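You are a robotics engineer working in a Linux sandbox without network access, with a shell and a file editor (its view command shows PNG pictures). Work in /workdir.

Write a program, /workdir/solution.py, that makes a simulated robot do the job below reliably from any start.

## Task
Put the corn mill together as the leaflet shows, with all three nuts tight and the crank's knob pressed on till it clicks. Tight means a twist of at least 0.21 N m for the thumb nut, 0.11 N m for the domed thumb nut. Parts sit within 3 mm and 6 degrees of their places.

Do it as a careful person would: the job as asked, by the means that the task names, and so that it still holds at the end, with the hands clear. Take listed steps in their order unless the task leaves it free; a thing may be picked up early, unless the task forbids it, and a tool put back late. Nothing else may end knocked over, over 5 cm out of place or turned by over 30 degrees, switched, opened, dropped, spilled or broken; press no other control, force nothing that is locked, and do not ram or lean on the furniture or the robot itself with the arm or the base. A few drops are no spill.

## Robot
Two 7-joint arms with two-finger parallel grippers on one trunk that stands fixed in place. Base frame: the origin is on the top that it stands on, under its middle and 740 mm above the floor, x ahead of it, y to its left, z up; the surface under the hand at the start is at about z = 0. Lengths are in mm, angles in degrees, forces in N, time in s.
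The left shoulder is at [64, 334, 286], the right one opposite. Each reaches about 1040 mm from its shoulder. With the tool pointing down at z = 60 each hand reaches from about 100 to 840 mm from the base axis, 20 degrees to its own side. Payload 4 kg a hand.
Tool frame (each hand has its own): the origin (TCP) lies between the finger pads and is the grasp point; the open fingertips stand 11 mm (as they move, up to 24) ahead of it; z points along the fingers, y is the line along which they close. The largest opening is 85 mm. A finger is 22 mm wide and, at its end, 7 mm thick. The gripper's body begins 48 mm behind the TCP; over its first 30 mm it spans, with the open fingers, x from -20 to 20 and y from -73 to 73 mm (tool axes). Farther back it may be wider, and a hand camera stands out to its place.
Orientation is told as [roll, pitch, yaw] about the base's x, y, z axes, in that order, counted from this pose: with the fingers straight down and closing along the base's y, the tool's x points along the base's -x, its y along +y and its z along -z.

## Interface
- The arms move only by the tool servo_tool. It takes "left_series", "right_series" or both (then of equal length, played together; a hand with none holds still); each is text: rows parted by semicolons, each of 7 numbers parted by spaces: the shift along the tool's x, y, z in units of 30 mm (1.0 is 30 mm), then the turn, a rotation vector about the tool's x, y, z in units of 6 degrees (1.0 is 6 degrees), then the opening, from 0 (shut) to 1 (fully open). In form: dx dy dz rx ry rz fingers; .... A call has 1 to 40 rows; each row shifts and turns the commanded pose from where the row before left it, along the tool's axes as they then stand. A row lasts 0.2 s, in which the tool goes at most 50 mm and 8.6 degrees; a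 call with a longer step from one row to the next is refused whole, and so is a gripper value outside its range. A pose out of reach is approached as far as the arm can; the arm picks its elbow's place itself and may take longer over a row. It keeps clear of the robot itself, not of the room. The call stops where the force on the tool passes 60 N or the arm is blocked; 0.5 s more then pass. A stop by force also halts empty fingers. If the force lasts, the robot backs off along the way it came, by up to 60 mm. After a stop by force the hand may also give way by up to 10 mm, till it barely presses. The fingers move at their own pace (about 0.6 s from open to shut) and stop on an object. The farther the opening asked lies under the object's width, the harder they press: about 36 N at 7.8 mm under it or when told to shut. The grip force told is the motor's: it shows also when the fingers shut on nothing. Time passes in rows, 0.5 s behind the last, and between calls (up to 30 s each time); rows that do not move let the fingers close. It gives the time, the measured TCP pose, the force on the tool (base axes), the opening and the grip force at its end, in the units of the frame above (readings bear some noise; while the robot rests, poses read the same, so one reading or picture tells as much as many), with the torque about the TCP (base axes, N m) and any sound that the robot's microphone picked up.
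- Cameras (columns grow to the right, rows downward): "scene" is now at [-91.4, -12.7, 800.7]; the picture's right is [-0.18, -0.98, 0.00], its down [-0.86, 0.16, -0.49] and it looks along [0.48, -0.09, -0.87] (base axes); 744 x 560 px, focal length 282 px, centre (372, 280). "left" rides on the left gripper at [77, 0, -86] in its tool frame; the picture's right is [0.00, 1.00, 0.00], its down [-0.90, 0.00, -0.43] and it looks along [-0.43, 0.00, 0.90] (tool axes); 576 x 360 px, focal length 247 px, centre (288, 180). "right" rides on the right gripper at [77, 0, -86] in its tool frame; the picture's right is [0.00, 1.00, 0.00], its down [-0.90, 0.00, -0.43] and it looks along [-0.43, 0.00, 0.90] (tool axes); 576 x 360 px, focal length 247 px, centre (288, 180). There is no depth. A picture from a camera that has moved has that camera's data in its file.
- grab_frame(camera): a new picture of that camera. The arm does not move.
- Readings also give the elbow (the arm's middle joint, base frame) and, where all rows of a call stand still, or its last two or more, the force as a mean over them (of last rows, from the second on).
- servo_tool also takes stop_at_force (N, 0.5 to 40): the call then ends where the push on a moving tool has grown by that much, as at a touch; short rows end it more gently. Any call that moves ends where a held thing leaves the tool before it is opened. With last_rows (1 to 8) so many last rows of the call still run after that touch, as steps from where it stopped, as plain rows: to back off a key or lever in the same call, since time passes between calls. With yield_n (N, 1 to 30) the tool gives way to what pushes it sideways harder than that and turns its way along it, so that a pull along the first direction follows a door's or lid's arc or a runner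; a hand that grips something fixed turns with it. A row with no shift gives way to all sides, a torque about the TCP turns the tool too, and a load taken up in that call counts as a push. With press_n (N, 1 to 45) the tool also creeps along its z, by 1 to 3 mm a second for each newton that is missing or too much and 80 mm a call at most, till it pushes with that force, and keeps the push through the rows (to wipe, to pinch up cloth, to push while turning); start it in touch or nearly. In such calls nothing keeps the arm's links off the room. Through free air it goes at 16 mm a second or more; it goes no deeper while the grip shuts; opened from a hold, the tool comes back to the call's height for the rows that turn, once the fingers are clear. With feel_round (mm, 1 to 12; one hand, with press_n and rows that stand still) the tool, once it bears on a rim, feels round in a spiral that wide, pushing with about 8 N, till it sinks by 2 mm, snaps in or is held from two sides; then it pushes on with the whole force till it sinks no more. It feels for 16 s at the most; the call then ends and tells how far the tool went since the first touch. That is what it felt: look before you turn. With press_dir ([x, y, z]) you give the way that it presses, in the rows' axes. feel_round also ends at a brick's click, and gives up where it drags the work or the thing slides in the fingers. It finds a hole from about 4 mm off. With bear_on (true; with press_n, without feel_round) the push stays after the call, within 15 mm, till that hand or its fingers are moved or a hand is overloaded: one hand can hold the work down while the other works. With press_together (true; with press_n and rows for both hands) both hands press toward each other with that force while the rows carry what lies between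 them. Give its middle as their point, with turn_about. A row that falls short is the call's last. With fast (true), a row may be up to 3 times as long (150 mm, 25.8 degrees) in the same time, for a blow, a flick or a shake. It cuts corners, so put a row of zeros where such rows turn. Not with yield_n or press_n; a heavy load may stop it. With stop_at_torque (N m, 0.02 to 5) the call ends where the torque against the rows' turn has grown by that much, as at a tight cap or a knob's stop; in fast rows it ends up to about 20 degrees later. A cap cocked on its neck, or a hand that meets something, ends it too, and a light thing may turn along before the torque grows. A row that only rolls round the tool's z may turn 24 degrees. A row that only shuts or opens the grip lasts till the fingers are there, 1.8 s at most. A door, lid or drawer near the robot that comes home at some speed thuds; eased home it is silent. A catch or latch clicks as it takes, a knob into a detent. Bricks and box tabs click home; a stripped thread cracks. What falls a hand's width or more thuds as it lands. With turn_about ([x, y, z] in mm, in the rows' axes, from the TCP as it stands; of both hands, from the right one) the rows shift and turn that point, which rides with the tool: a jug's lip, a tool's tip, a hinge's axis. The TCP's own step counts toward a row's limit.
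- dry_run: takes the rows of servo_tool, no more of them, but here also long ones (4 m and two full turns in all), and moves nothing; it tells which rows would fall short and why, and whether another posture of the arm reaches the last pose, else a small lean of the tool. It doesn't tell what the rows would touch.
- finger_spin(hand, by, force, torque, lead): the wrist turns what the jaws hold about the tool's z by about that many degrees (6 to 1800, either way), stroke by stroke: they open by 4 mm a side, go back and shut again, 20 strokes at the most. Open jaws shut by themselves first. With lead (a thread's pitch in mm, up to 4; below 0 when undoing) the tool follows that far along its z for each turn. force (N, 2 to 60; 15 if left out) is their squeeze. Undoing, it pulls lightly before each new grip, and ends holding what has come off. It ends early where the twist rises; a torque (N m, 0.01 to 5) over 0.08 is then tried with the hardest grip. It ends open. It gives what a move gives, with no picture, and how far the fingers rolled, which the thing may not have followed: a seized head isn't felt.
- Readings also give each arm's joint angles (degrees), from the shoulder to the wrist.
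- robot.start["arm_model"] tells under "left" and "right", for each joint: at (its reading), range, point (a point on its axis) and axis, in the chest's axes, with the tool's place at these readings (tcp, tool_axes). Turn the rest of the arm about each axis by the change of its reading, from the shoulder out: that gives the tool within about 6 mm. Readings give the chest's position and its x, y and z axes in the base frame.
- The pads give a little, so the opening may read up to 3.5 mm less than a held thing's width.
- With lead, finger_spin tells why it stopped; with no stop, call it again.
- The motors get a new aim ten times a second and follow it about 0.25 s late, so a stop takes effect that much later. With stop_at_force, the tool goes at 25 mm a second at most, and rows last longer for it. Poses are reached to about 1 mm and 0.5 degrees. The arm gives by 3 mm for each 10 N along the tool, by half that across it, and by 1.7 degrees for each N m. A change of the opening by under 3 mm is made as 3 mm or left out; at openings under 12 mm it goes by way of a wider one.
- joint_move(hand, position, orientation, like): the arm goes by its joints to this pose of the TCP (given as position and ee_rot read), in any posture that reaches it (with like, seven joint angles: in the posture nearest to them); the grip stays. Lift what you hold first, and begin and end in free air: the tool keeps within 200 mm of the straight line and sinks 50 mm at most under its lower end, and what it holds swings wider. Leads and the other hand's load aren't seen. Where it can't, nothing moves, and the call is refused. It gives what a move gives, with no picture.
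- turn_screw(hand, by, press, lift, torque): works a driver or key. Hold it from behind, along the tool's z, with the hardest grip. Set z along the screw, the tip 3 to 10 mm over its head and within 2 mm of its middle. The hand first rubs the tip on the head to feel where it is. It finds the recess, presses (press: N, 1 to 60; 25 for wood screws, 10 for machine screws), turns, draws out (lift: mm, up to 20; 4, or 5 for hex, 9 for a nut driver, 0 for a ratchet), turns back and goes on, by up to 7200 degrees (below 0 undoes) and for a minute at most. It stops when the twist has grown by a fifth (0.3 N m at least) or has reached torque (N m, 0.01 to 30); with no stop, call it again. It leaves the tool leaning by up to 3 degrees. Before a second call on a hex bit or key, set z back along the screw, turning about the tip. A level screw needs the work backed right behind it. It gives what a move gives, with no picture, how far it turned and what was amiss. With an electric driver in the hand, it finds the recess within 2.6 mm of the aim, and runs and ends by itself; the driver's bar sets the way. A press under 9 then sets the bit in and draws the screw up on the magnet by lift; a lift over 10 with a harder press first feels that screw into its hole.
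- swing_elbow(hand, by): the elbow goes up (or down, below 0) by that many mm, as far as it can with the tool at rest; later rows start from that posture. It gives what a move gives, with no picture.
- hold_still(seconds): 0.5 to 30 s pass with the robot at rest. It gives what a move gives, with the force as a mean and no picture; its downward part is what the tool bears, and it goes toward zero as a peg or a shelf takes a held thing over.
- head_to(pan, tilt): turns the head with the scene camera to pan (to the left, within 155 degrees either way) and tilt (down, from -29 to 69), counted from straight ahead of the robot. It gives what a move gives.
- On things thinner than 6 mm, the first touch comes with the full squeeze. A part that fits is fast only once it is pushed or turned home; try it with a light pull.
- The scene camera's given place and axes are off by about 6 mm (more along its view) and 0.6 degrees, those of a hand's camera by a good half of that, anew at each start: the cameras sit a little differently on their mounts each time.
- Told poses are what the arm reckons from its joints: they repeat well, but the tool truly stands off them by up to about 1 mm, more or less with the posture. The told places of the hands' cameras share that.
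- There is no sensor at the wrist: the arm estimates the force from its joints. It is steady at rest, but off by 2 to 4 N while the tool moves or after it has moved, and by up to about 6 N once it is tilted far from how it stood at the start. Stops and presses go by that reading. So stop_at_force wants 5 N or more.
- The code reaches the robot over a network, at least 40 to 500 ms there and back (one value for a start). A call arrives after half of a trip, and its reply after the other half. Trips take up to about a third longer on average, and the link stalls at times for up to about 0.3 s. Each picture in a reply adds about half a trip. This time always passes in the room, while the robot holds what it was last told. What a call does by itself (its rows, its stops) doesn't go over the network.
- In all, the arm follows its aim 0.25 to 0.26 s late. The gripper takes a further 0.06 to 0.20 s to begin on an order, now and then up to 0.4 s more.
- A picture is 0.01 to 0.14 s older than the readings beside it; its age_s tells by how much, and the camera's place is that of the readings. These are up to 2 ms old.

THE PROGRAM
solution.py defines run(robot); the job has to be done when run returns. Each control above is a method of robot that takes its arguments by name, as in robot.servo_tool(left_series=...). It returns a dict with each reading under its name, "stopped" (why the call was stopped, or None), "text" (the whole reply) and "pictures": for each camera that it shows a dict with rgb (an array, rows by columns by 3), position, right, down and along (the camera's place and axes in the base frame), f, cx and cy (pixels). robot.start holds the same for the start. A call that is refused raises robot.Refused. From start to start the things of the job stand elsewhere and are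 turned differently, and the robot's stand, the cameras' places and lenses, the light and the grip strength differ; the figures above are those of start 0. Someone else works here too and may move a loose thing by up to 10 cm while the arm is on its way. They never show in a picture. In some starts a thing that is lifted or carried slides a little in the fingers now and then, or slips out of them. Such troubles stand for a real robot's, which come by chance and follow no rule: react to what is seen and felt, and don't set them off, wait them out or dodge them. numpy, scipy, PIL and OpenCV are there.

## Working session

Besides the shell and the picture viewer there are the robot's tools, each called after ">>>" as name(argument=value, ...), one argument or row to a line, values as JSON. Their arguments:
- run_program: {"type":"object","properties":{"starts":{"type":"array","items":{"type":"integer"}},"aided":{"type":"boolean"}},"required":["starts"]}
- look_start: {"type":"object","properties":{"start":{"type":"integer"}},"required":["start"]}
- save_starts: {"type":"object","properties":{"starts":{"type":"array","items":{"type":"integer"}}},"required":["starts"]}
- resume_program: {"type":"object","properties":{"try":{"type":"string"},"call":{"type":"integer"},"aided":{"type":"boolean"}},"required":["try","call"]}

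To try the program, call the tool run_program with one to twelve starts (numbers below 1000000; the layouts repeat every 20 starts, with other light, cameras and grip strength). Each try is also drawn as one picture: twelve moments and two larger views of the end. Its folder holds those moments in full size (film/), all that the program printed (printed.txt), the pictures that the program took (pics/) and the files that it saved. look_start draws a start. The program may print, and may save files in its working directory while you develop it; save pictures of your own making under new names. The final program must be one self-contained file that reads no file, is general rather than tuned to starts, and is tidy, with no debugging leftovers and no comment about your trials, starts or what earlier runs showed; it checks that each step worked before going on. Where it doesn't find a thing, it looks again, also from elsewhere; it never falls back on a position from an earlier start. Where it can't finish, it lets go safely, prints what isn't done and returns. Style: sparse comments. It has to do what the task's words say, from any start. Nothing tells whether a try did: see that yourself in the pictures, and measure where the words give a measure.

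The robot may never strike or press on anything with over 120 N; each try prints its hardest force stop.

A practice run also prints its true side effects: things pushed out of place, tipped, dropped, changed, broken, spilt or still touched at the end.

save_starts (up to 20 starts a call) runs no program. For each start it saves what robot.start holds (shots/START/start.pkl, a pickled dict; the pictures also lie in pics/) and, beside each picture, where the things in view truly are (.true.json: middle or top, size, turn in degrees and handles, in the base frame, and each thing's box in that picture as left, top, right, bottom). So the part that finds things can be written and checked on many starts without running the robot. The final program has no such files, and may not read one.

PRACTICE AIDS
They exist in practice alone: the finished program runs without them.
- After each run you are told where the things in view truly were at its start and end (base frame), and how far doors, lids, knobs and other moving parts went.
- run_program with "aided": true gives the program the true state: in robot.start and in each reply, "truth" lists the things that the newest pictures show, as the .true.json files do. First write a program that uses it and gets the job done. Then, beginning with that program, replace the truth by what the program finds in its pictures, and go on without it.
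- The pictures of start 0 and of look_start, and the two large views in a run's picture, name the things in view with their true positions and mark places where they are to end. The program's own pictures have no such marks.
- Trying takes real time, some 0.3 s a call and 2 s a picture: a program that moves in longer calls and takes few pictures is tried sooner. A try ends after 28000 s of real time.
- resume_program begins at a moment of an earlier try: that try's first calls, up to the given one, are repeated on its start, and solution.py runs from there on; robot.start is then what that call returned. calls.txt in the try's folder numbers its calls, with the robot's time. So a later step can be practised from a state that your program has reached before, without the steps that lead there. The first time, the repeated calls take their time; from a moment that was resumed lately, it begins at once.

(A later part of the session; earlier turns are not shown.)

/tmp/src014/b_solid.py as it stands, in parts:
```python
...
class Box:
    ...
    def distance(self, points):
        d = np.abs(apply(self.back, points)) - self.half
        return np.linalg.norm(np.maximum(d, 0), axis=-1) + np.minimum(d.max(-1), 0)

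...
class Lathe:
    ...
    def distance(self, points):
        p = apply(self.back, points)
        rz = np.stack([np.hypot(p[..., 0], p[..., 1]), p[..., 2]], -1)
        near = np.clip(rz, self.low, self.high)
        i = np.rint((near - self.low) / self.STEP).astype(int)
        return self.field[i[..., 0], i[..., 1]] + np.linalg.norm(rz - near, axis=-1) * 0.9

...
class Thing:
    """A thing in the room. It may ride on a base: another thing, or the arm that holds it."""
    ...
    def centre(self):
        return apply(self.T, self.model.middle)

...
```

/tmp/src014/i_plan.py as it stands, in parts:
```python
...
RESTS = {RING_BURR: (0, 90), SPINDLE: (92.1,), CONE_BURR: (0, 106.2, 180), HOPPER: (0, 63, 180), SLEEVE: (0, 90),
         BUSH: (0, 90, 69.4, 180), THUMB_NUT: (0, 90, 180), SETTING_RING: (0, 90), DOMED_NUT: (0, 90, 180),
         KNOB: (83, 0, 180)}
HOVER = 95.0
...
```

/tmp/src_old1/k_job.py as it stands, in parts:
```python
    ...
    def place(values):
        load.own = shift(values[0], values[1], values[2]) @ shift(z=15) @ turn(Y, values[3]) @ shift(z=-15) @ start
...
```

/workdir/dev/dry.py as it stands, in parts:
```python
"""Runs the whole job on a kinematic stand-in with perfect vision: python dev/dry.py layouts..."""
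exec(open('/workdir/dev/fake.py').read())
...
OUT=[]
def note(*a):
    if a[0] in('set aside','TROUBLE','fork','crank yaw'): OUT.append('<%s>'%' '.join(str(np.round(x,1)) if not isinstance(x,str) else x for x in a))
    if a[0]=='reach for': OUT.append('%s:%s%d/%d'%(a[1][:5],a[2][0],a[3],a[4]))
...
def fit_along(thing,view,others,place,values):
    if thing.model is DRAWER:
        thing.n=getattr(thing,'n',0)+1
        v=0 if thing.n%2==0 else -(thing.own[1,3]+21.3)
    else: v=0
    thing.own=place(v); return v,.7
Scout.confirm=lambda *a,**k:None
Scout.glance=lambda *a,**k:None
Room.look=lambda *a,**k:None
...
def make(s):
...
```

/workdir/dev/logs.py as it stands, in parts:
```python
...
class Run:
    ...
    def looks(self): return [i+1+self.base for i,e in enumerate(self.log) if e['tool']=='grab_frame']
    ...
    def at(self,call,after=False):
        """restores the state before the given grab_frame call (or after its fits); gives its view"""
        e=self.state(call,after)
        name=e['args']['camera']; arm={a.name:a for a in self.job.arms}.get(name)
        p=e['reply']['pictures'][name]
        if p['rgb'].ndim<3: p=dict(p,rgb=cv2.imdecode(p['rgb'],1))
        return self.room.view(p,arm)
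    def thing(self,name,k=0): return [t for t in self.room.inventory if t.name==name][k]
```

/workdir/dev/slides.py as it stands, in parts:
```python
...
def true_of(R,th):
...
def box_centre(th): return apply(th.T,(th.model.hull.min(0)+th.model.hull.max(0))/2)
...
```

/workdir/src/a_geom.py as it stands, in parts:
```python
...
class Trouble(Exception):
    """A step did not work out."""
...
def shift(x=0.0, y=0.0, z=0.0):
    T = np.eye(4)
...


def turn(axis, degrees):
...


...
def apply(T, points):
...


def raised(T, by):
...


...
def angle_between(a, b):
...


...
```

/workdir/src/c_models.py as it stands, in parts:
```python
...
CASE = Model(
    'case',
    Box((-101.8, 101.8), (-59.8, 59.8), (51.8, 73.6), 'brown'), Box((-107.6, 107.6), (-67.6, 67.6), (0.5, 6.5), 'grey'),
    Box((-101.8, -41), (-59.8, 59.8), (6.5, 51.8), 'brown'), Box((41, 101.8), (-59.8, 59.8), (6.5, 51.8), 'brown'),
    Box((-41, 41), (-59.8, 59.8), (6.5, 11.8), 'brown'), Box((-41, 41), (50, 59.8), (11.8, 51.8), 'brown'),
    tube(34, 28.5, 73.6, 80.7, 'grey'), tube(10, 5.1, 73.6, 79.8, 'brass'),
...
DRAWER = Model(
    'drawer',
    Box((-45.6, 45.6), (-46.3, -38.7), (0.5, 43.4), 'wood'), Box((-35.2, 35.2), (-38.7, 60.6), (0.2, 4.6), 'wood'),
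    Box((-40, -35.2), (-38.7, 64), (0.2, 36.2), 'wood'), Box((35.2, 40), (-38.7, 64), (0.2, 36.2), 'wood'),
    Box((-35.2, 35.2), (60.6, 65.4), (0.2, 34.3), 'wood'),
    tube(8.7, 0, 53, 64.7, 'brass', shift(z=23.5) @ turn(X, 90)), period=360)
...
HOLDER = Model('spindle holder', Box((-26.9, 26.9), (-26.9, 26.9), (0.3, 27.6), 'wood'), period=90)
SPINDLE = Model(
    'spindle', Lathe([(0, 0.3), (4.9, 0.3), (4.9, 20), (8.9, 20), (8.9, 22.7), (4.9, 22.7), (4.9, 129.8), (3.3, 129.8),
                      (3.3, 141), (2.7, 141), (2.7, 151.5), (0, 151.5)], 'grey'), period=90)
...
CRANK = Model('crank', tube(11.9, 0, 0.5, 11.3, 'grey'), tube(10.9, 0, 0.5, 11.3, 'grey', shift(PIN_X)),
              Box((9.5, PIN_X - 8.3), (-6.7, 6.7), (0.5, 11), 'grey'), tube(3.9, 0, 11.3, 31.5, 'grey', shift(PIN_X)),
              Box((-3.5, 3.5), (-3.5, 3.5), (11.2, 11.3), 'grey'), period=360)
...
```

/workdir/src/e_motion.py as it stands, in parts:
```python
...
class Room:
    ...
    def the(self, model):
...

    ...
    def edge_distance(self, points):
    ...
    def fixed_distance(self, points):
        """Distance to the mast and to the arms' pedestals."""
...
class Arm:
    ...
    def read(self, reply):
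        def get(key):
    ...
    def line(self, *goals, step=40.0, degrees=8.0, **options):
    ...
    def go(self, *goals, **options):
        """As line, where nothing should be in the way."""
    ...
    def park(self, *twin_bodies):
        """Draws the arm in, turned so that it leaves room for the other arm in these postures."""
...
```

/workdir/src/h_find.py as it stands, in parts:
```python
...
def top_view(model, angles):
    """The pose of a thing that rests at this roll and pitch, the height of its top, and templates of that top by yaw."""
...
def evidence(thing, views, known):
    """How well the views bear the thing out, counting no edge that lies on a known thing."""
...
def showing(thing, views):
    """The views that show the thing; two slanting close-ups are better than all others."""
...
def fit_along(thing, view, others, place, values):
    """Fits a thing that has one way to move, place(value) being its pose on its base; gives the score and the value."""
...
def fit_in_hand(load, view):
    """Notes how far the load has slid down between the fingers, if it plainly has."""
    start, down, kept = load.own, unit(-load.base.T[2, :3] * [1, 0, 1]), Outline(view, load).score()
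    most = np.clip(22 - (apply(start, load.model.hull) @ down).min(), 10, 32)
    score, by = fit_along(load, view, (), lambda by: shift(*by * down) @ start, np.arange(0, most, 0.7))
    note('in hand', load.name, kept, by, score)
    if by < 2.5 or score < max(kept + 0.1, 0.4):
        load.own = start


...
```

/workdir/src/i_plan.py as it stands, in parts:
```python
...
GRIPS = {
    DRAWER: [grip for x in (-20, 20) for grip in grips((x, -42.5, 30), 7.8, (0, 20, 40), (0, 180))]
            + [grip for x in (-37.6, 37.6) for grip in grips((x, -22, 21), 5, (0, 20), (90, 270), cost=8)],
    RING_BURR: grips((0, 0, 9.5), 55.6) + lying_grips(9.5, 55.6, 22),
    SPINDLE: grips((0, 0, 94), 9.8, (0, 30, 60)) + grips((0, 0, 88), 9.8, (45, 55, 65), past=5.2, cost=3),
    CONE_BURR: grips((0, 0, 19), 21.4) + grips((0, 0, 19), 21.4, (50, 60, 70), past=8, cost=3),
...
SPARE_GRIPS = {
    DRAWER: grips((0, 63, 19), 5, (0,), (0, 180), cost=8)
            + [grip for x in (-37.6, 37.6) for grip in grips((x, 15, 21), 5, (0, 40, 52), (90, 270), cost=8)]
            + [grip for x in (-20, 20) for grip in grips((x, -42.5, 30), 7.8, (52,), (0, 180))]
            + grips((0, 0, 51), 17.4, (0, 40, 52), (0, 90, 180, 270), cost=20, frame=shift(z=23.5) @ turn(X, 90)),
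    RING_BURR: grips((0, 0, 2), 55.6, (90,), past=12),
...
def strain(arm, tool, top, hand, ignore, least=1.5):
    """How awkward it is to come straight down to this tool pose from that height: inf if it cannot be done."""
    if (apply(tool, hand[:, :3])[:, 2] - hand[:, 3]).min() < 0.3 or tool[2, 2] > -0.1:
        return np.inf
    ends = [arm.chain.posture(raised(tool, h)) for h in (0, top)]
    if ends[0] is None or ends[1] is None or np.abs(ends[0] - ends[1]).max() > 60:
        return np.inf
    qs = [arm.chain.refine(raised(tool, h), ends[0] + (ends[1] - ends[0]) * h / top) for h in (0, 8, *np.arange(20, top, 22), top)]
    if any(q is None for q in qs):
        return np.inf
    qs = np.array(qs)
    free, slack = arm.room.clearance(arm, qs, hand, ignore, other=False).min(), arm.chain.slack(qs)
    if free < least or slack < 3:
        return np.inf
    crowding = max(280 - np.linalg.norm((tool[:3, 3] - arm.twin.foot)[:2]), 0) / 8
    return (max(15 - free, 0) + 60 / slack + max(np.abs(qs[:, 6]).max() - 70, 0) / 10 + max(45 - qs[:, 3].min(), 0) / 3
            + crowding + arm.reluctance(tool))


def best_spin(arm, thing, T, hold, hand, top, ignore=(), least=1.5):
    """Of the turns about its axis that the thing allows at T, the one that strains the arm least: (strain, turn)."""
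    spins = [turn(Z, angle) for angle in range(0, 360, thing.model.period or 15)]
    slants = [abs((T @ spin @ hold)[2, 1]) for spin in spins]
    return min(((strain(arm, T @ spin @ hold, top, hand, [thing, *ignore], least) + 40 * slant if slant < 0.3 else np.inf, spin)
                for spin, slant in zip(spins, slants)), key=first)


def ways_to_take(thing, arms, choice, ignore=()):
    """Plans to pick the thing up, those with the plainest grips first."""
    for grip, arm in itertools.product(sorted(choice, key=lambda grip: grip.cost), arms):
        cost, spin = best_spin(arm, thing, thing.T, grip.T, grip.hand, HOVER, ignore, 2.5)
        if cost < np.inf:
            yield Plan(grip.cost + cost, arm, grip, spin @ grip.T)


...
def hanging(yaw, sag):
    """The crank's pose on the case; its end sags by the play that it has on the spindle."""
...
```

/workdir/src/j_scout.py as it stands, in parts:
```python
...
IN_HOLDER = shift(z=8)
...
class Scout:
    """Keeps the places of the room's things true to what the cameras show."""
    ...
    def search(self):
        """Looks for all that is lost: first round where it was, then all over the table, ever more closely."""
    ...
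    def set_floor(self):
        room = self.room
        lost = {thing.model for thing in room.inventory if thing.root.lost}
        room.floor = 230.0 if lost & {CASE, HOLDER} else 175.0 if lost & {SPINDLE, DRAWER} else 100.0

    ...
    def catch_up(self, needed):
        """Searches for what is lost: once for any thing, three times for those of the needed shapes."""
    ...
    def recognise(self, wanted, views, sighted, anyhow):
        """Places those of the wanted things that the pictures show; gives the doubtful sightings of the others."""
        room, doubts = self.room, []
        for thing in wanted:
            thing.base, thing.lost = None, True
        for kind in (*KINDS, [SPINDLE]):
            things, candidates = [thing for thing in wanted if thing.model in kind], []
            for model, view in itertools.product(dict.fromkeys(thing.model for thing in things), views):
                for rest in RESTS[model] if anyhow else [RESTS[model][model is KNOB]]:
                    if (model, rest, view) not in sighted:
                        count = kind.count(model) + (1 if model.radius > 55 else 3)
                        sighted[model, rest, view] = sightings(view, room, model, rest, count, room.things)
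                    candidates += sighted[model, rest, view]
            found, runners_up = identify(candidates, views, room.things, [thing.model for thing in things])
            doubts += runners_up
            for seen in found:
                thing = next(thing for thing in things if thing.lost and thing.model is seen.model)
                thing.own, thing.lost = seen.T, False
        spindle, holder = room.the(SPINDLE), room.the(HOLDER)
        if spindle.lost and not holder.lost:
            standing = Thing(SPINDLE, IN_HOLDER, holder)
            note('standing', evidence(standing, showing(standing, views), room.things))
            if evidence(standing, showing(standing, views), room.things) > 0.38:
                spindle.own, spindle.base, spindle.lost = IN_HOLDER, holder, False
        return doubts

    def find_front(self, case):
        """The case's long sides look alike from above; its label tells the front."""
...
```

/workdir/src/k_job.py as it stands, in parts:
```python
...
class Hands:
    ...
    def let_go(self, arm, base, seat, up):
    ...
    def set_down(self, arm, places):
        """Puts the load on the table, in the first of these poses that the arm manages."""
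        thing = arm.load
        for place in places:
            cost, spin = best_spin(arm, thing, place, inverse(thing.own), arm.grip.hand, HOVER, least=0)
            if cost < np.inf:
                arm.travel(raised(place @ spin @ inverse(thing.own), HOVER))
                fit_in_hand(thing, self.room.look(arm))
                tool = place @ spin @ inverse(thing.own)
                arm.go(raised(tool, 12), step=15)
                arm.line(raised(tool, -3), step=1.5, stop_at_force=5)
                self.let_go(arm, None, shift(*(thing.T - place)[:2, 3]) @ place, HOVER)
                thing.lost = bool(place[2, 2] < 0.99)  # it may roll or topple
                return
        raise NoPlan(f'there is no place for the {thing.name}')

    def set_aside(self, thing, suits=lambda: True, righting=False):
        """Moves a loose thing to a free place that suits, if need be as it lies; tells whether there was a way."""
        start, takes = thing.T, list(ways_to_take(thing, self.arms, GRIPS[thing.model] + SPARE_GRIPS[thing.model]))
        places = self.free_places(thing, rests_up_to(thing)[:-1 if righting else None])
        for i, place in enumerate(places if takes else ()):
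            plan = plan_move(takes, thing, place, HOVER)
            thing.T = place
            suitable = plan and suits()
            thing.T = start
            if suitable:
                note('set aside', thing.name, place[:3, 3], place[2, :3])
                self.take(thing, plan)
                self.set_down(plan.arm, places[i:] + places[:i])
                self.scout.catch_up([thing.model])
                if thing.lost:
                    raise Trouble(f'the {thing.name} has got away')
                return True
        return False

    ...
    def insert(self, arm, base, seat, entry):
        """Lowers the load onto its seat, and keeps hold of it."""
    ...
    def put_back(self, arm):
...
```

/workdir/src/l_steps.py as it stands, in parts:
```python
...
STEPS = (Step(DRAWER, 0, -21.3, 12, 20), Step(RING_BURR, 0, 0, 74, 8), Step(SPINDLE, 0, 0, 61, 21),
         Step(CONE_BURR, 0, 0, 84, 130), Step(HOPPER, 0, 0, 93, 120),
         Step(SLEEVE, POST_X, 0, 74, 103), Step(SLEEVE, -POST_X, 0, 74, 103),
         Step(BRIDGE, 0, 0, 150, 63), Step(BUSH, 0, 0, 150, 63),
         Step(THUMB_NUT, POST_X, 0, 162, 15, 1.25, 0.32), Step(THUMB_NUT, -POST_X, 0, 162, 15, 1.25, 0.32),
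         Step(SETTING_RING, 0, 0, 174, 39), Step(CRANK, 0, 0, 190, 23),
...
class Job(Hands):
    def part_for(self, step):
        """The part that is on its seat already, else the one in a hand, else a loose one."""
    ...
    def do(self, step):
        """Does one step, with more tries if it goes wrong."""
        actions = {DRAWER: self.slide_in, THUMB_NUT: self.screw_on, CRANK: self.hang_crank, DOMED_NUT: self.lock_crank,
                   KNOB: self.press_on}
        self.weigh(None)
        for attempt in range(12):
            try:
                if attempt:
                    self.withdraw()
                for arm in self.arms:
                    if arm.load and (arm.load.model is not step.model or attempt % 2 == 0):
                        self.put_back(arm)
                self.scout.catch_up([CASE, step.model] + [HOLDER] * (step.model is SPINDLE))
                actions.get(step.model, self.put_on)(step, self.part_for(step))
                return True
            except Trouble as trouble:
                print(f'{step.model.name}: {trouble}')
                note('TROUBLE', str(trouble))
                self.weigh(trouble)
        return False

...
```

```bash
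cd /workdir; python - <<'E'
p='src/l_steps.py'; s=open(p).read()
s=s.replace('''                for arm in self.arms:
                    if arm.load and (arm.load.model is not step.model or attempt % 2 == 0):
                        self.put_back(arm)
                self.scout.catch_up([CASE, step.model] + [HOLDER] * (step.model is SPINDLE))
''','''                self.scout.catch_up([CASE, step.model] + [HOLDER] * (step.model is SPINDLE))
                for arm in self.arms:
                    if arm.load and (arm.load.model is not step.model or attempt % 2 == 0):
                        self.put_back(arm)
''')
open(p,'w').write(s)
p='src/k_job.py'; s=open(p).read()
s=s.replace('''                arm.go(raised(tool, 12), step=15)
                arm.line(raised(tool, -3), step=1.5, stop_at_force=5)
                self.let_go(arm, None, shift(*(thing.T - place)[:2, 3]) @ place, HOVER)
                thing.lost = bool(place[2, 2] < 0.99)  # it may roll or topple
                return
''','''                arm.go(raised(tool, 35), step=15)
                if not arm.line(raised(tool, 10), step=4, stop_at_force=10):
                    arm.line(raised(tool, -3), step=1.5, stop_at_force=5)
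                self.let_go(arm, None, shift(*(thing.T - place)[:2, 3]) @ place, HOVER)
                if place[2, 2] < 0.99:  # it may have rolled or toppled
                    thing.lost = True
                    self.scout.search()
                if thing.lost:
                    raise Trouble(f'the {thing.name} has got away')
                return
''')
s=s.replace('''                self.scout.catch_up([thing.model])
                if thing.lost:
                    raise Trouble(f'the {thing.name} has got away')
                return True''','''                return True''')
open(p,'w').write(s)
p='src/j_scout.py'; s=open(p).read()
s=s.replace("room.floor = 230.0 if lost & {CASE, HOLDER} else 175.0 if lost & {SPINDLE, DRAWER} else 100.0","room.floor = 230.0 if CASE in lost else 185.0 if lost & {SPINDLE, DRAWER} else 100.0")
open(p,'w').write(s)
E
cat > /tmp/t_stand.py <<'E'
exec(open('/workdir/dev/slides.py').read().split("if __name__")[0])
for name in sys.argv[1:]:
    R=Run(name); out=[]
    for c in R.looks()[8:]:
        v=R.at(c,True)
        h=R.room.the(HOLDER); sp=R.room.the(SPINDLE)
        if h.lost or v.arm is None: continue
        st=Thing(SPINDLE,IN_HOLDER,h)
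        if not showing(st,[v]): continue
        known=[t for t in R.room.things if t is not sp]
        there=sp.base is h or (name=='015_start7' and c>148)
        if sp.base in R.job.arms: continue
        out.append('%s%d:%.2f'%('+' if there else '-',c,evidence(st,[v],known)))
        if len(out)>26: break
    print(name,' '.join(out),flush=True)
E
export OMP_NUM_THREADS=1 OPENBLAS_NUM_THREADS=1; python /tmp/t_stand.py 015_start7 015_start0 015_start13 015_start14 015_start15 015_start18 015_start2 015_start5 015_start8 015_start9
```

```text
015_start7 +39:0.31 +41:0.00 +47:0.25 +114:0.37 +116:0.00 +126:0.17 +141:0.40 +143:0.43 +153:0.44 +155:0.33 +157:0.15 +160:0.00 +204:0.41 +206:0.30 +208:0.35 +212:0.04 +214:0.18 +233:0.02 +247:0.09 +256:0.00 +271:0.46 +273:0.36 +276:0.50 +279:0.00 +282:0.09 +290:0.17 +294:0.34
015_start0 +36:0.32 +54:0.05 +63:0.22 +65:0.00 +72:0.18 +122:0.49 +124:0.53 -145:0.13 -147:0.09 -178:0.04 -180:0.01 -190:0.03 -192:0.00 -211:0.06 -213:0.01 -243:0.00 -245:0.00 -266:0.04 -268:0.04
015_start13 +68:0.00 +72:0.04 +96:0.36 +98:0.44 -197:0.00 -389:0.01 -404:0.03 -406:0.02 -432:0.00 -466:0.01
015_start14 +108:0.17 +131:0.52 +133:0.57 -153:0.03 -155:0.00 -164:0.01 -166:0.00 -200:0.00 -202:0.04 -209:0.03 -211:0.00 -395:0.01 -397:0.02 -432:0.00 -497:0.00
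015_start15 +38:0.09 +49:0.08 +51:0.01 +70:0.00 +79:0.08 +96:0.42 +98:0.04 +101:0.04 +125:0.19 +127:0.00 +136:0.09 +148:0.38 +150:0.38 -192:0.05 -194:0.01 -226:0.05 -228:0.01 -239:0.00 -241:0.00 -248:0.00 -250:0.00 -271:0.00 -273:0.00 -293:0.01 -295:0.00 -358:0.00 -415:0.00
015_start18 +30:0.10 +32:0.18 +97:0.45 +99:0.49 -131:0.02 -133:0.02 -166:0.01 -168:0.00 -189:0.01 -191:0.03 -242:0.00 -244:0.00 -479:0.00
015_start2 +31:0.20 +33:0.15 +112:0.16 +136:0.51 +138:0.55 -197:0.00 -207:0.00 -209:0.00 -219:0.01 -241:0.01 -243:0.00 -376:0.00 -446:0.00 -462:0.00
015_start5 +35:0.37 +100:0.50 +102:0.50 -165:0.03 -167:0.00 -176:0.03 -178:0.03 -189:0.00 -198:0.00 -200:0.00
015_start8 +68:0.00 +141:0.52 +143:0.55 -164:0.04 -166:0.03 -208:0.03 -210:0.01 -229:0.00 -340:0.01 -433:0.01 -479:0.00
015_start9 +60:0.03 +69:0.09 +125:0.51 +127:0.52 -147:0.02 -149:0.02 -157:0.00 -159:0.00 -169:0.01 -171:0.00 -179:0.01 -181:0.01 -211:0.00 -270:0.00 -282:0.05 -294:0.00 -296:0.00 -465:0.01 -510:0.01 -520:0.01
```

```bash
cd /workdir; cat > /tmp/t_hand.py <<'E'
exec(open('/workdir/dev/slides.py').read().split("if __name__")[0])
N=[]
def note(*a): N.append(a)
for name in sys.argv[1:]:
    R=Run(name); out=[]
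    for c in R.looks():
        v=R.at(c)
        if not v.arm or not v.arm.load: continue
        L=v.arm.load; t=true_of(R,L)
        if t is None: continue
        true=box_centre(L)[2]-t['centre'][2]
        N.clear(); fit_in_hand(L,v); _,n,kept,by,score=N[-1]
        if true>2.5 or by>2.5: print(name,c,n,'true %.1f kept %.2f by %.1f score %.2f'%(true,kept,by,score),flush=True)
    for c in R.looks():
        v=R.at(c); d=R.room.the(DRAWER)
        if d.base is R.job.case and c<135 and v.arm and 55<v.arm.gap<65 and not v.arm.load:
            print(name,c,'drawer',np.round(fit_along(d, v, R.room.things, lambda y: shift(y=-y) @ STEPS[0].seat, np.arange(-1, 60, 1.5)),2))
E
export OMP_NUM_THREADS=1 OPENBLAS_NUM_THREADS=1; python /tmp/t_hand.py 015_start7 015_start0 015_start13 015_start14 015_start15 > /tmp/h1.txt 2>&1 & python /tmp/t_hand.py 015_start18 015_start2 015_start5 015_start8 015_start9 > /tmp/h2.txt 2>&1; wait; cat /tmp/h1.txt /tmp/h2.txt
```

```text
015_start7 97 drawer [ 0.48 30.51]
015_start7 106 drawer [0.62 1.22]
015_start0 86 drawer [ 0.79 31.42]
015_start0 95 drawer [0.72 0.89]
015_start13 152 hopper true 0.3 kept 0.26 by 2.6 score 0.37
015_start13 59 drawer [ 0.62 30.6 ]
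015_start13 68 drawer [ 0.35 -0.48]
015_start14 81 drawer [ 0.61 29.48]
015_start14 90 drawer [ 0.29 -0.19]
015_start14 95 drawer [0.23 0.07]
015_start14 104 drawer [0.26 0.25]
015_start15 112 drawer [ 0.55 29.77]
015_start15 121 drawer [0.76 0.87]
015_start18 62 drawer [ 0.58 29.95]
015_start18 71 drawer [ 0.33 -0.01]
015_start2 99 drawer [0.57 1.52]
015_start2 108 drawer [0.32 0.02]
015_start5 63 drawer [ 0.64 30.95]
015_start5 72 drawer [ 0.58 -0.27]
015_start8 91 drawer [ 0.53 30.38]
015_start8 100 drawer [ 0.32 -0.03]
015_start8 105 drawer [ 0.31 -0.17]
015_start8 114 drawer [0.38 0.38]
015_start9 201 sleeve true 20.0 kept 0.16 by 19.9 score 0.29
015_start9 203 sleeve true 21.6 kept 0.29 by 20.0 score 0.40
015_start9 208 sleeve true 21.3 kept 0.24 by 18.3 score 0.31
015_start9 211 sleeve true 20.4 kept 0.28 by 20.0 score 0.48
015_start9 213 sleeve true 20.9 kept 0.45 by 19.5 score 0.69
015_start9 218 sleeve true 20.4 kept 0.25 by 18.6 score 0.39
015_start9 60 drawer [ 0.53 29.52]
015_start9 69 drawer [0.32 0.1 ]
```

```bash
cd /workdir; python - <<'E'
p='src/h_find.py'; s=open(p).read()
s=s.replace("if by < 2.5 or score < max(kept + 0.1, 0.4):","if by < 3 or score < max(kept + 0.1, 0.28):")
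open(p,'w').write(s)
p='src/j_scout.py'; s=open(p).read()
s=s.replace('''            note('standing', evidence(standing, showing(standing, views), room.things))
            if evidence(standing, showing(standing, views), room.things) > 0.38:
                spindle.own, spindle.base, spindle.lost = IN_HOLDER, holder, False
''','''            note('standing', evidence(standing, showing(standing, views), room.things))
            if evidence(standing, showing(standing, views), room.things) > 0.2:
                spindle.own, spindle.base, spindle.lost = IN_HOLDER, holder, False
            else:
                doubts.insert(0, standing)
''')
open(p,'w').write(s)
p='dev/dry.py'; s=open(p).read()
s=s.replace("thing.own=place(v); return v,.7","thing.own=place(v); return .7,v")
s=s.replace("Scout.glance=lambda *a,**k:None","Scout.glance=Scout.cross_check=lambda *a,**k:None\ndef search(self):\n    for t in self.room.inventory:\n        if t.own is not None: t.lost=False\nScout.search=search")
s=s.replace("OUT.append('<%s>'%' '.join(str(np.round(x,1)) if not isinstance(x,str) else x for x in a))","OUT.append('<%s>'%' '.join(str(np.round(x,1)) if not isinstance(x,str) else x for x in a if not (isinstance(x,np.ndarray) and abs(x).max()>2)))")
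open(p,'w').write(s)
E
cat > dev/dry_rest.py <<'E'
"""Each part in each of its rests, on the kinematic stand-in: python dev/dry_rest.py layouts..."""
exec(open('/workdir/dev/dry.py').read().split("if __name__")[0])
only=[a.replace('_',' ') for a in sys.argv[1:] if not a.isdigit()]
for s in [int(a) for a in sys.argv[1:] if a.isdigit()]:
    rnd=np.random.default_rng(s)
    for k,step in enumerate(STEPS):
        if k in (6,10) or only and step.model.name not in only: continue
        for rest in RESTS[step.model][step.model is not SPINDLE:]:
            sim,job=make(s); OUT.clear(); t0=time.time(); job.scout.catch_up=lambda n:None
            for a in job.arms: a.park()
            try:
                for st in STEPS[:k]:
                    with contextlib.suppress(Trouble):
                        th=job.part_for(st); th.base,th.own=job.case,st.seat if st.model is not CRANK else hanging(180*(s==15),3)
                th=job.part_for(step); c=th.centre+(step.model is SPINDLE)*np.array([0,90,0]); th.base=None
                for n in range(200):
                    th.own=shift(*(c[:2]+rnd.normal(0,5+n,2)))@turn(Z,rnd.uniform(0,360))@top_view(step.model,rest)[0]
                    if min(o.distance(th.hull).min() for o in job.room.things if o is not th)>3 and job.room.edge_distance(th.hull).min()>5 and job.room.fixed_distance(th.hull).min()>5: break
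                where=th.centre.round()
                print=lambda *a:None
                ok=job.do(step)
            except Exception: ok=False; OUT.append(traceback.format_exc()[-500:])
            finally: print=__builtins__.print
            print(s,'OK ' if ok else 'FAIL',step.model.name,rest,where[:2],'%.0fs'%(time.time()-t0),' '.join(OUT)[:330],flush=True)
E
export OMP_NUM_THREADS=1 OPENBLAS_NUM_THREADS=1; (timeout 570 python dev/dry_rest.py 0 > /tmp/r0.txt 2>&1 &) ; timeout 570 python dev/dry_rest.py 3 > /tmp/r3.txt 2>&1; sleep 3; cat /tmp/r0.txt /tmp/r3.txt
```

```text
0 OK  drawer (-90, 0) [201. 140.] 11s <set aside hopper [0. 0. 1.]> hoppe:l0/1 <set aside drawer [ 0. -1.  0.]> drawe:r0/26 drawe:l-20/21
0 OK  drawer (-3.1, 90) [201. 138.] 11s <set aside hopper [0. 0. 1.]> hoppe:l0/1 drawe:r20/18
0 OK  drawer (-3.1, -90) [207. 145.] 10s <set aside hopper [0. 0. 1.]> hoppe:l0/1 drawe:l20/21
0 OK  drawer (-4, 180) [195. 138.] 14s <set aside hopper [0. 0. 1.]> hoppe:l0/1 <set aside drawer [ 0. -1.  0.]> drawe:l40/48 drawe:l-20/17
0 OK  ring burr (0, 90) [557. 268.] 6s <set aside ring burr [-1.  0.  0.]> ring :l90/33 ring :l45/26
0 FAIL spindle (0, 92.1) [283. 425.] 2s <TROUBLE no grip suits the spindle> <TROUBLE no grip suits the spindle> <TROUBLE no grip suits the spindle> <TROUBLE no grip suits the spindle> <TROUBLE no grip suits the spindle> <TROUBLE no grip suits the spindle> <TROUBLE no grip suits the spindle> <TROUBLE no grip suits the spindle> <TROUBLE no grip suits the spindle> <TROUB
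0 OK  cone burr (0, 106.2) [353. 264.] 8s <set aside sleeve [0. 0. 1.]> sleev:r0/4 <set aside sleeve [0. 0. 1.]> sleev:l0/3 cone :l-60/25
0 OK  cone burr (0, 180) [358. 256.] 6s <set aside cone burr [-1.   0.  -0.3]> cone :r-125/43 cone :r70/35
0 OK  hopper (0, 63) [427. 103.] 4s hoppe:r45/24
0 OK  hopper (0, 180) [417. 101.] 11s <set aside hopper [-0.9  0.   0.5]> hoppe:l-122/48 hoppe:r-45/18
0 OK  sleeve (0, 90) [444. 218.] 2s sleev:l-40/18
0 OK  bush (0, 90) [ 210. -321.] 1s bush:l-50/51
0 OK  bush (0, 69.4) [ 204. -323.] 2s bush:r-30/13
0 OK  bush (0, 180) [ 214. -328.] 6s <set aside bush [-1.  0.  0.]> bush:r122/66 bush:l30/21
0 OK  thumb nut (0, 90) [ 161. -325.] 5s <set aside thumb nut [-1.  0.  0.]> thumb:r135/49 <set aside thumb nut [0. 0. 1.]> thumb:r-60/26 thumb:r0/2
0 OK  thumb nut (0, 180) [ 152. -322.] 14s <set aside thumb nut [-1.  0.  0.]> thumb:r122/57 <set aside thumb nut [0. 0. 1.]> thumb:r30/21 thumb:r0/2
0 OK  setting ring (0, 90) [ 142. -421.] 0s setti:r-60/33
0 OK  crank (90, 0) [ 314. -362.] 4s <crank yaw 0> <set aside crank [0. 0. 1.]> crank:r-40/22 crank:r15/7
0 OK  crank (-90, 0) [ 314. -360.] 3s <crank yaw 0> <set aside crank [0. 0. 1.]> crank:r-50/44 crank:r15/7
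0 FAIL crank (0, 193) [ 324. -368.] 13s <crank yaw 0> <TROUBLE no grip suits the crank> <crank yaw 0> <TROUBLE no grip suits the crank> <crank yaw 0> <TROUBLE no grip suits the crank> <crank yaw 0> <TROUBLE no grip suits the crank> <crank yaw 0> <TROUBLE no grip suits the crank> <crank yaw 0> <TROUBLE no grip suits the crank> <crank yaw 0> <TROUBLE no grip suits the c
0 OK  domed nut (0, 90) [ 209. -599.] 3s <fork left 21.1 45> <set aside domed nut [0. 0. 1.]> domed:r15/19 domed:r0/7
0 OK  domed nut (0, 180) [ 209. -591.] 15s <fork left 21.1 45> <set aside domed nut [-1.  0.  0.]> domed:r110/48 <set aside domed nut [-1.  0.  0.]> domed:r90/37 <set aside domed nut [0. 0. 1.]> domed:r15/16 domed:r0/7
0 OK  knob (0, 83) [ 261. -246.] 6s <set aside knob [0. 0. 1.]> knob:l55/27 knob:r0/3
3 OK  drawer (-90, 0) [132.  86.] 7s <set aside bush [0. 0. 1.]> bush:l0/1 drawe:l-20/17
3 FAIL drawer (-3.1, 90) [119.  96.] 8s <set aside bush [0. 0. 1.]> bush:l0/1 <TROUBLE no grip suits the drawer> <TROUBLE no grip suits the drawer> <TROUBLE no grip suits the drawer> <TROUBLE no grip suits the drawer> <TROUBLE no grip suits the drawer> <TROUBLE no grip suits the drawer> <TROUBLE no grip suits the drawer> <TROUBLE no grip suits the drawer> <TROUBLE no 
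3 FAIL drawer (-3.1, -90) [112.  98.] 7s <set aside bush [0. 0. 1.]> bush:l0/1 <TROUBLE no grip suits the drawer> <TROUBLE no grip suits the drawer> <TROUBLE no grip suits the drawer> <TROUBLE no grip suits the drawer> <TROUBLE no grip suits the drawer> <TROUBLE no grip suits the drawer> <TROUBLE no grip suits the drawer> <TROUBLE no grip suits the drawer> <TROUBLE no 
3 FAIL drawer (-4, 180) [138. 100.] 4s <set aside bush [0. 0. 1.]> bush:l0/1 <TROUBLE no grip suits the drawer> <TROUBLE no grip suits the drawer> <TROUBLE no grip suits the drawer> <TROUBLE no grip suits the drawer> <TROUBLE no grip suits the drawer> <TROUBLE no grip suits the drawer> <TROUBLE no grip suits the drawer> <TROUBLE no grip suits the drawer> <TROUBLE no 
3 OK  ring burr (0, 90) [233. 430.] 4s ring :l15/27
3 OK  spindle (0, 92.1) [453. 554.] 1s spind:l65/47
3 OK  cone burr (0, 106.2) [381. 510.] 3s <set aside cone burr [-1.   0.  -0.3]> cone :l-90/35 cone :l70/39
3 OK  cone burr (0, 180) [384. 514.] 6s <set aside cone burr [-1.   0.  -0.3]> cone :r105/58 cone :l70/39
3 OK  hopper (0, 63) [392. 237.] 4s hoppe:r-30/11
3 OK  hopper (0, 180) [392. 233.] 12s <set aside hopper [-0.9  0.   0.5]> hoppe:r110/49 hoppe:l-30/11
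3 OK  sleeve (0, 90) [513. 368.] 3s <set aside sleeve [-1.  0.  0.]> sleev:l-90/37 sleev:l-60/24
3 OK  bush (0, 90) [258. -53.] 2s bush:r-40/18
3 OK  bush (0, 69.4) [241. -48.] 3s bush:r-30/12
3 OK  bush (0, 180) [247. -52.] 7s <set aside bush [-1.  0.  0.]> bush:r110/52 bush:l-50/22
3 OK  thumb nut (0, 90) [ 462. -147.] 3s <set aside thumb nut [0. 0. 1.]> thumb:r-40/24 thumb:r0/1
3 OK  thumb nut (0, 180) [ 464. -135.] 19s <set aside thumb nut [-1.  0.  0.]> thumb:l-135/58 <set aside thumb nut [-1.  0.  0.]> thumb:r-90/31 <set aside thumb nut [0. 0. 1.]> thumb:l50/25 thumb:r0/1
3 OK  setting ring (0, 90) [ 360. -297.] 3s setti:l45/23
3 OK  crank (90, 0) [ 368. -186.] 3s <crank yaw 0> <set aside crank [0. 0. 1.]> crank:l-50/37 crank:r15/6
3 OK  crank (-90, 0) [ 372. -193.] 2s <crank yaw 0> <set aside crank [0. 0. 1.]> crank:l-60/42 crank:r0/2
3 FAIL crank (0, 193) [ 360. -186.] 13s <crank yaw 0> <TROUBLE no grip suits the crank> <crank yaw 0> <TROUBLE no grip suits the crank> <crank yaw 0> <TROUBLE no grip suits the crank> <crank yaw 0> <TROUBLE no grip suits the crank> <crank yaw 0> <TROUBLE no grip suits the crank> <crank yaw 0> <TROUBLE no grip suits the crank> <crank yaw 0> <TROUBLE no grip suits the c
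3 OK  domed nut (0, 90) [ 510. -384.] 3s <fork right 21.0 72> <set aside domed nut [0. 0. 1.]> domed:r-60/27 domed:l0/8
3 OK  domed nut (0, 180) [ 522. -394.] 13s <fork right 21.0 72> <set aside domed nut [-1.  0.  0.]> domed:l135/46 <set aside domed nut [-1.  0.  0.]> domed:r-90/31 <set aside domed nut [0. 0. 1.]> domed:r-60/25 domed:l0/5
3 OK  knob (0, 83) [ 284. -186.] 5s <set aside knob [0. 0. 1.]> knob:l-65/22 knob:l0/1
3 OK  knob (0, 180) [ 275. -203.] 17s <set aside knob [-1.   0.   0.1]> knob:l110/55 <set aside knob [0. 0. 1.]> knob:r45/20 knob:l0/7
```

```bash
cd /workdir; python - <<'E'
p='src/i_plan.py'; s=open(p).read()
a=s.index("def best_spin"); b=s.index("def ways_to_take")
s=s[:a]+'''def best_spin(arm, thing, T, hold, hand, top, ignore=(), least=1.5):
    """Of the turns about its axis that the thing allows at T, the one that strains the arm least: (strain, turn)."""
    def cost(spin):
        tool = T @ spin @ hold
        sideways, slant = abs(tool[2, 1]), angle_between(tool[:3, 2], -Z)
        if sideways > 0.3 or slant > 71:
            return np.inf
        return strain(arm, tool, top, hand, [thing, *ignore], least) + 40 * sideways + max(slant - 55, 0)
    return min(((cost(spin), spin) for spin in (turn(Z, angle) for angle in range(0, 360, thing.model.period or 15))), key=first)


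'''+s[b:]
open(p,'w').write(s)
E
cat > /tmp/sp.py <<'E'
exec(open('/workdir/dev/dry.py').read().split("if __name__")[0])
T=top_view(SPINDLE,(0,92.1))[0]
print(apply(T,[[0,0,0],[0,0,76],[0,0,88],[0,0,100],[0,0,150]]))
for g in GRIPS[SPINDLE]+SPARE_GRIPS[SPINDLE]:
    tool=T@g.T; print(g.tilt,(apply(tool,g.hand[:,:3])[:,2]-g.hand[:,3]).min().round(1),end=' | ')
print()
for m in GRIPS:
  for rest in RESTS[m][1:] if m not in (SPINDLE,) else []:
    T=top_view(m,rest)[0]; out={}
    for g in GRIPS[m]+SPARE_GRIPS[m]:
        tool=T@g.T
        if angle_between(tool[:3,2],-Z)<71 and abs(tool[2,1])<.3: out[g.tilt]=max(out.get(g.tilt,-99),float((apply(tool,g.hand[:,:3])[:,2]-g.hand[:,3]).min().round(1)))
    print(m.name,rest,out)
E
python /tmp/sp.py
```

```text
[[-75.85   0.     9.73]
 [  0.1    0.     6.94]
 [ 12.09   0.     6.5 ]
 [ 24.08   0.     6.06]
 [ 74.05   0.     4.23]]
0 -44.1 | 30 -6.7 | -30 -140.5 | 60 -9.8 | -60 -205.0 | 45 1.9 | -45 -187.7 | 55 1.8 | -55 -208.0 | 65 1.6 | -65 -222.8 | 90 0.8 | -90 -232.7 | 
drawer (-90, 0) {20: 75.8, -20: 34.0, 40: 117.6, 52: 117.5, -40: 117.6, -52: 117.5, 0: 116.2}
drawer (-3.1, 90) {20: 54.0, 40: 51.8, -20: 12.2, -40: 51.8, 52: 50.6, -52: 50.6}
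drawer (-3.1, -90) {-20: 12.2, -40: 51.8, 20: 54.0, 40: 51.8, -52: 50.6, 52: 50.6}
drawer (-4, 180) {40: 4.7, 52: 3.3, -40: 0.4, -52: 3.3}
ring burr (0, 90) {30: 15.1, 45: 13.3, 40: 13.9, 50: 12.8, 60: 12.3, 90: 16.5}
cone burr (0, 106.2) {45: -4.8, 50: 2.3, 60: 1.8, 70: 1.3, 90: 1.2, 105: 12.1, 125: 5.6, 140: 6.2, 160: 2.3}
cone burr (0, 180) {125: 20.9, -125: 13.4, 140: 21.0, -140: 21.0, 160: 20.6, -160: 20.6, 180: 19.6}
hopper (0, 63) {0: 40.0, 15: 42.2, 30: 43.0, 45: 42.8, 110: 12.2, 122: -7.1}
hopper (0, 180) {110: 44.5, -110: 0.3, 122: 44.8, -122: 27.5, 135: 45.0, -135: 45.0}
sleeve (0, 90) {30: -2.7, 45: -4.5, 40: 2.7, 50: 2.7, 60: 2.6, 90: 1.3}
bush (0, 90) {30: 0.8, 45: -1.0, 40: 3.1, 50: 3.1, 60: 3.0, 90: 2.2, 110: 2.7, 122: 3.0, 135: 3.1, 160: -39.4}
bush (0, 69.4) {0: 3.3, 15: 5.1, 30: 5.3, 45: 4.8, 40: 8.2, 50: 8.8, 60: 9.2, 90: 1.1, 110: -0.9, 122: -1.5, 135: -31.2}
bush (0, 180) {110: 1.7, -110: -40.3, 122: 2.0, -122: -11.9, 135: 2.2, -135: 2.2, 160: 1.8, -160: 1.8, 180: 0.8}
thumb nut (0, 90) {30: 2.0, 45: 0.2, 40: 3.3, 50: 3.3, 60: 3.2, 90: 3.4, 110: 2.9, 122: 3.2, 135: 3.3, 160: -39.0}
thumb nut (0, 180) {110: 1.7, -110: -40.4, 122: 2.0, -122: -12.0, 135: 2.2, -135: 2.2, 160: 1.8, -160: 1.8, 180: 0.8}
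setting ring (0, 90) {30: 4.2, 45: 2.4, 40: 3.5, 50: 3.5, 60: 3.4, 90: 5.6}
crank (90, 0) {-40: 4.9, -50: 5.0, -60: 4.8, 40: 4.9, 50: 5.0, 60: 4.8}
crank (-90, 0) {40: 4.9, 50: 5.0, 60: 4.8, -40: 4.9, -50: 5.0, -60: 4.8}
crank (0, 193) {}
domed nut (0, 90) {30: -0.2, 40: 3.1, 50: 3.1, 60: 3.0, 90: 1.7, 110: 2.7, 122: 3.0, 135: 3.1, 160: -39.4}
domed nut (0, 180) {110: 4.3, -110: -37.7, 122: 4.6, -122: -9.3, 135: 4.8, -135: 4.8, 160: 4.4, -160: 4.4, 180: 3.4}
knob (0, 83) {25: 4.5, 35: 4.9, 45: 5.3, 55: 5.4, 65: 5.3, 90: 4.5, 110: 4.4, 122: 4.8, 135: 5.0}
knob (0, 180) {110: 2.2, -110: -40.0, 122: 2.5, -122: -11.6, 135: 2.7, -135: 2.7, 160: 2.3, -160: 2.3, 180: 1.3}
```

```bash
cd /workdir; python - <<'E'
p='src/i_plan.py'; s=open(p).read()
s=s.replace('''    if (apply(tool, hand[:, :3])[:, 2] - hand[:, 3]).min() < 0.3 or tool[2, 2] > -0.1:
        return np.inf''','''    corner = 2.6 * abs(tool[2, 0] * tool[2, 2])  # by which a slanting pad stands out of its spheres
    if (apply(tool, hand[:, :3])[:, 2] - hand[:, 3]).min() < max(corner, 0.3):
        return np.inf''')
open(p,'w').write(s)
E
cat > /tmp/wall.py <<'E'
exec(open('/workdir/dev/logs.py').read())
import collections
for n in (0,2,5,7,8,9,13,14,15,18):
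    R=Run('015_start%d'%n); L=R.log
    tot=collections.Counter(); cnt=collections.Counter()
    for a,b in zip(L,L[1:]):
        tot[b['tool']]+=b['wall'][1]-b['wall'][0]; cnt[b['tool']]+=1; tot['cpu']+=b['wall'][0]-a['wall'][1]
    print(n,time.strftime('%H:%M',time.gmtime(L[0]['wall'][0])),time.strftime('%H:%M',time.gmtime(L[-1]['wall'][1])),{k:(int(v),cnt[k]) for k,v in tot.items()})
E
python /tmp/wall.py
```

```text
0 16:37 17:07 {'servo_tool': (695, 207), 'cpu': (449, 0), 'grab_frame': (126, 82), 'joint_move': (534, 68), 'hold_still': (15, 10)}
2 16:37 17:22 {'servo_tool': (825, 276), 'cpu': (388, 0), 'grab_frame': (145, 104), 'joint_move': (538, 91), 'hold_still': (22, 14), 'finger_spin': (776, 6)}
5 16:37 17:02 {'servo_tool': (523, 177), 'cpu': (404, 0), 'grab_frame': (98, 76), 'joint_move': (490, 68), 'hold_still': (13, 9)}
7 16:37 17:10 {'servo_tool': (243, 70), 'cpu': (545, 0), 'grab_frame': (148, 95), 'joint_move': (1044, 157), 'hold_still': (7, 3)}
8 16:38 17:34 {'servo_tool': (889, 311), 'cpu': (398, 0), 'grab_frame': (115, 99), 'joint_move': (563, 103), 'hold_still': (18, 16), 'finger_spin': (1370, 9)}
9 16:38 17:43 {'servo_tool': (1286, 348), 'cpu': (422, 0), 'grab_frame': (173, 111), 'joint_move': (715, 108), 'hold_still': (25, 18), 'finger_spin': (1278, 9)}
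13 16:38 17:32 {'servo_tool': (767, 301), 'cpu': (322, 0), 'grab_frame': (94, 91), 'joint_move': (522, 88), 'hold_still': (16, 15), 'finger_spin': (1567, 9)}
14 16:38 17:35 {'servo_tool': (856, 315), 'cpu': (381, 0), 'grab_frame': (109, 97), 'joint_move': (575, 95), 'hold_still': (19, 16), 'finger_spin': (1465, 9)}
15 16:38 17:39 {'servo_tool': (930, 295), 'cpu': (635, 0), 'grab_frame': (132, 105), 'joint_move': (716, 104), 'hold_still': (20, 15), 'finger_spin': (1276, 9)}
18 16:38 17:32 {'servo_tool': (836, 319), 'cpu': (355, 0), 'grab_frame': (112, 103), 'joint_move': (607, 105), 'hold_still': (18, 16), 'finger_spin': (1309, 9)}
```

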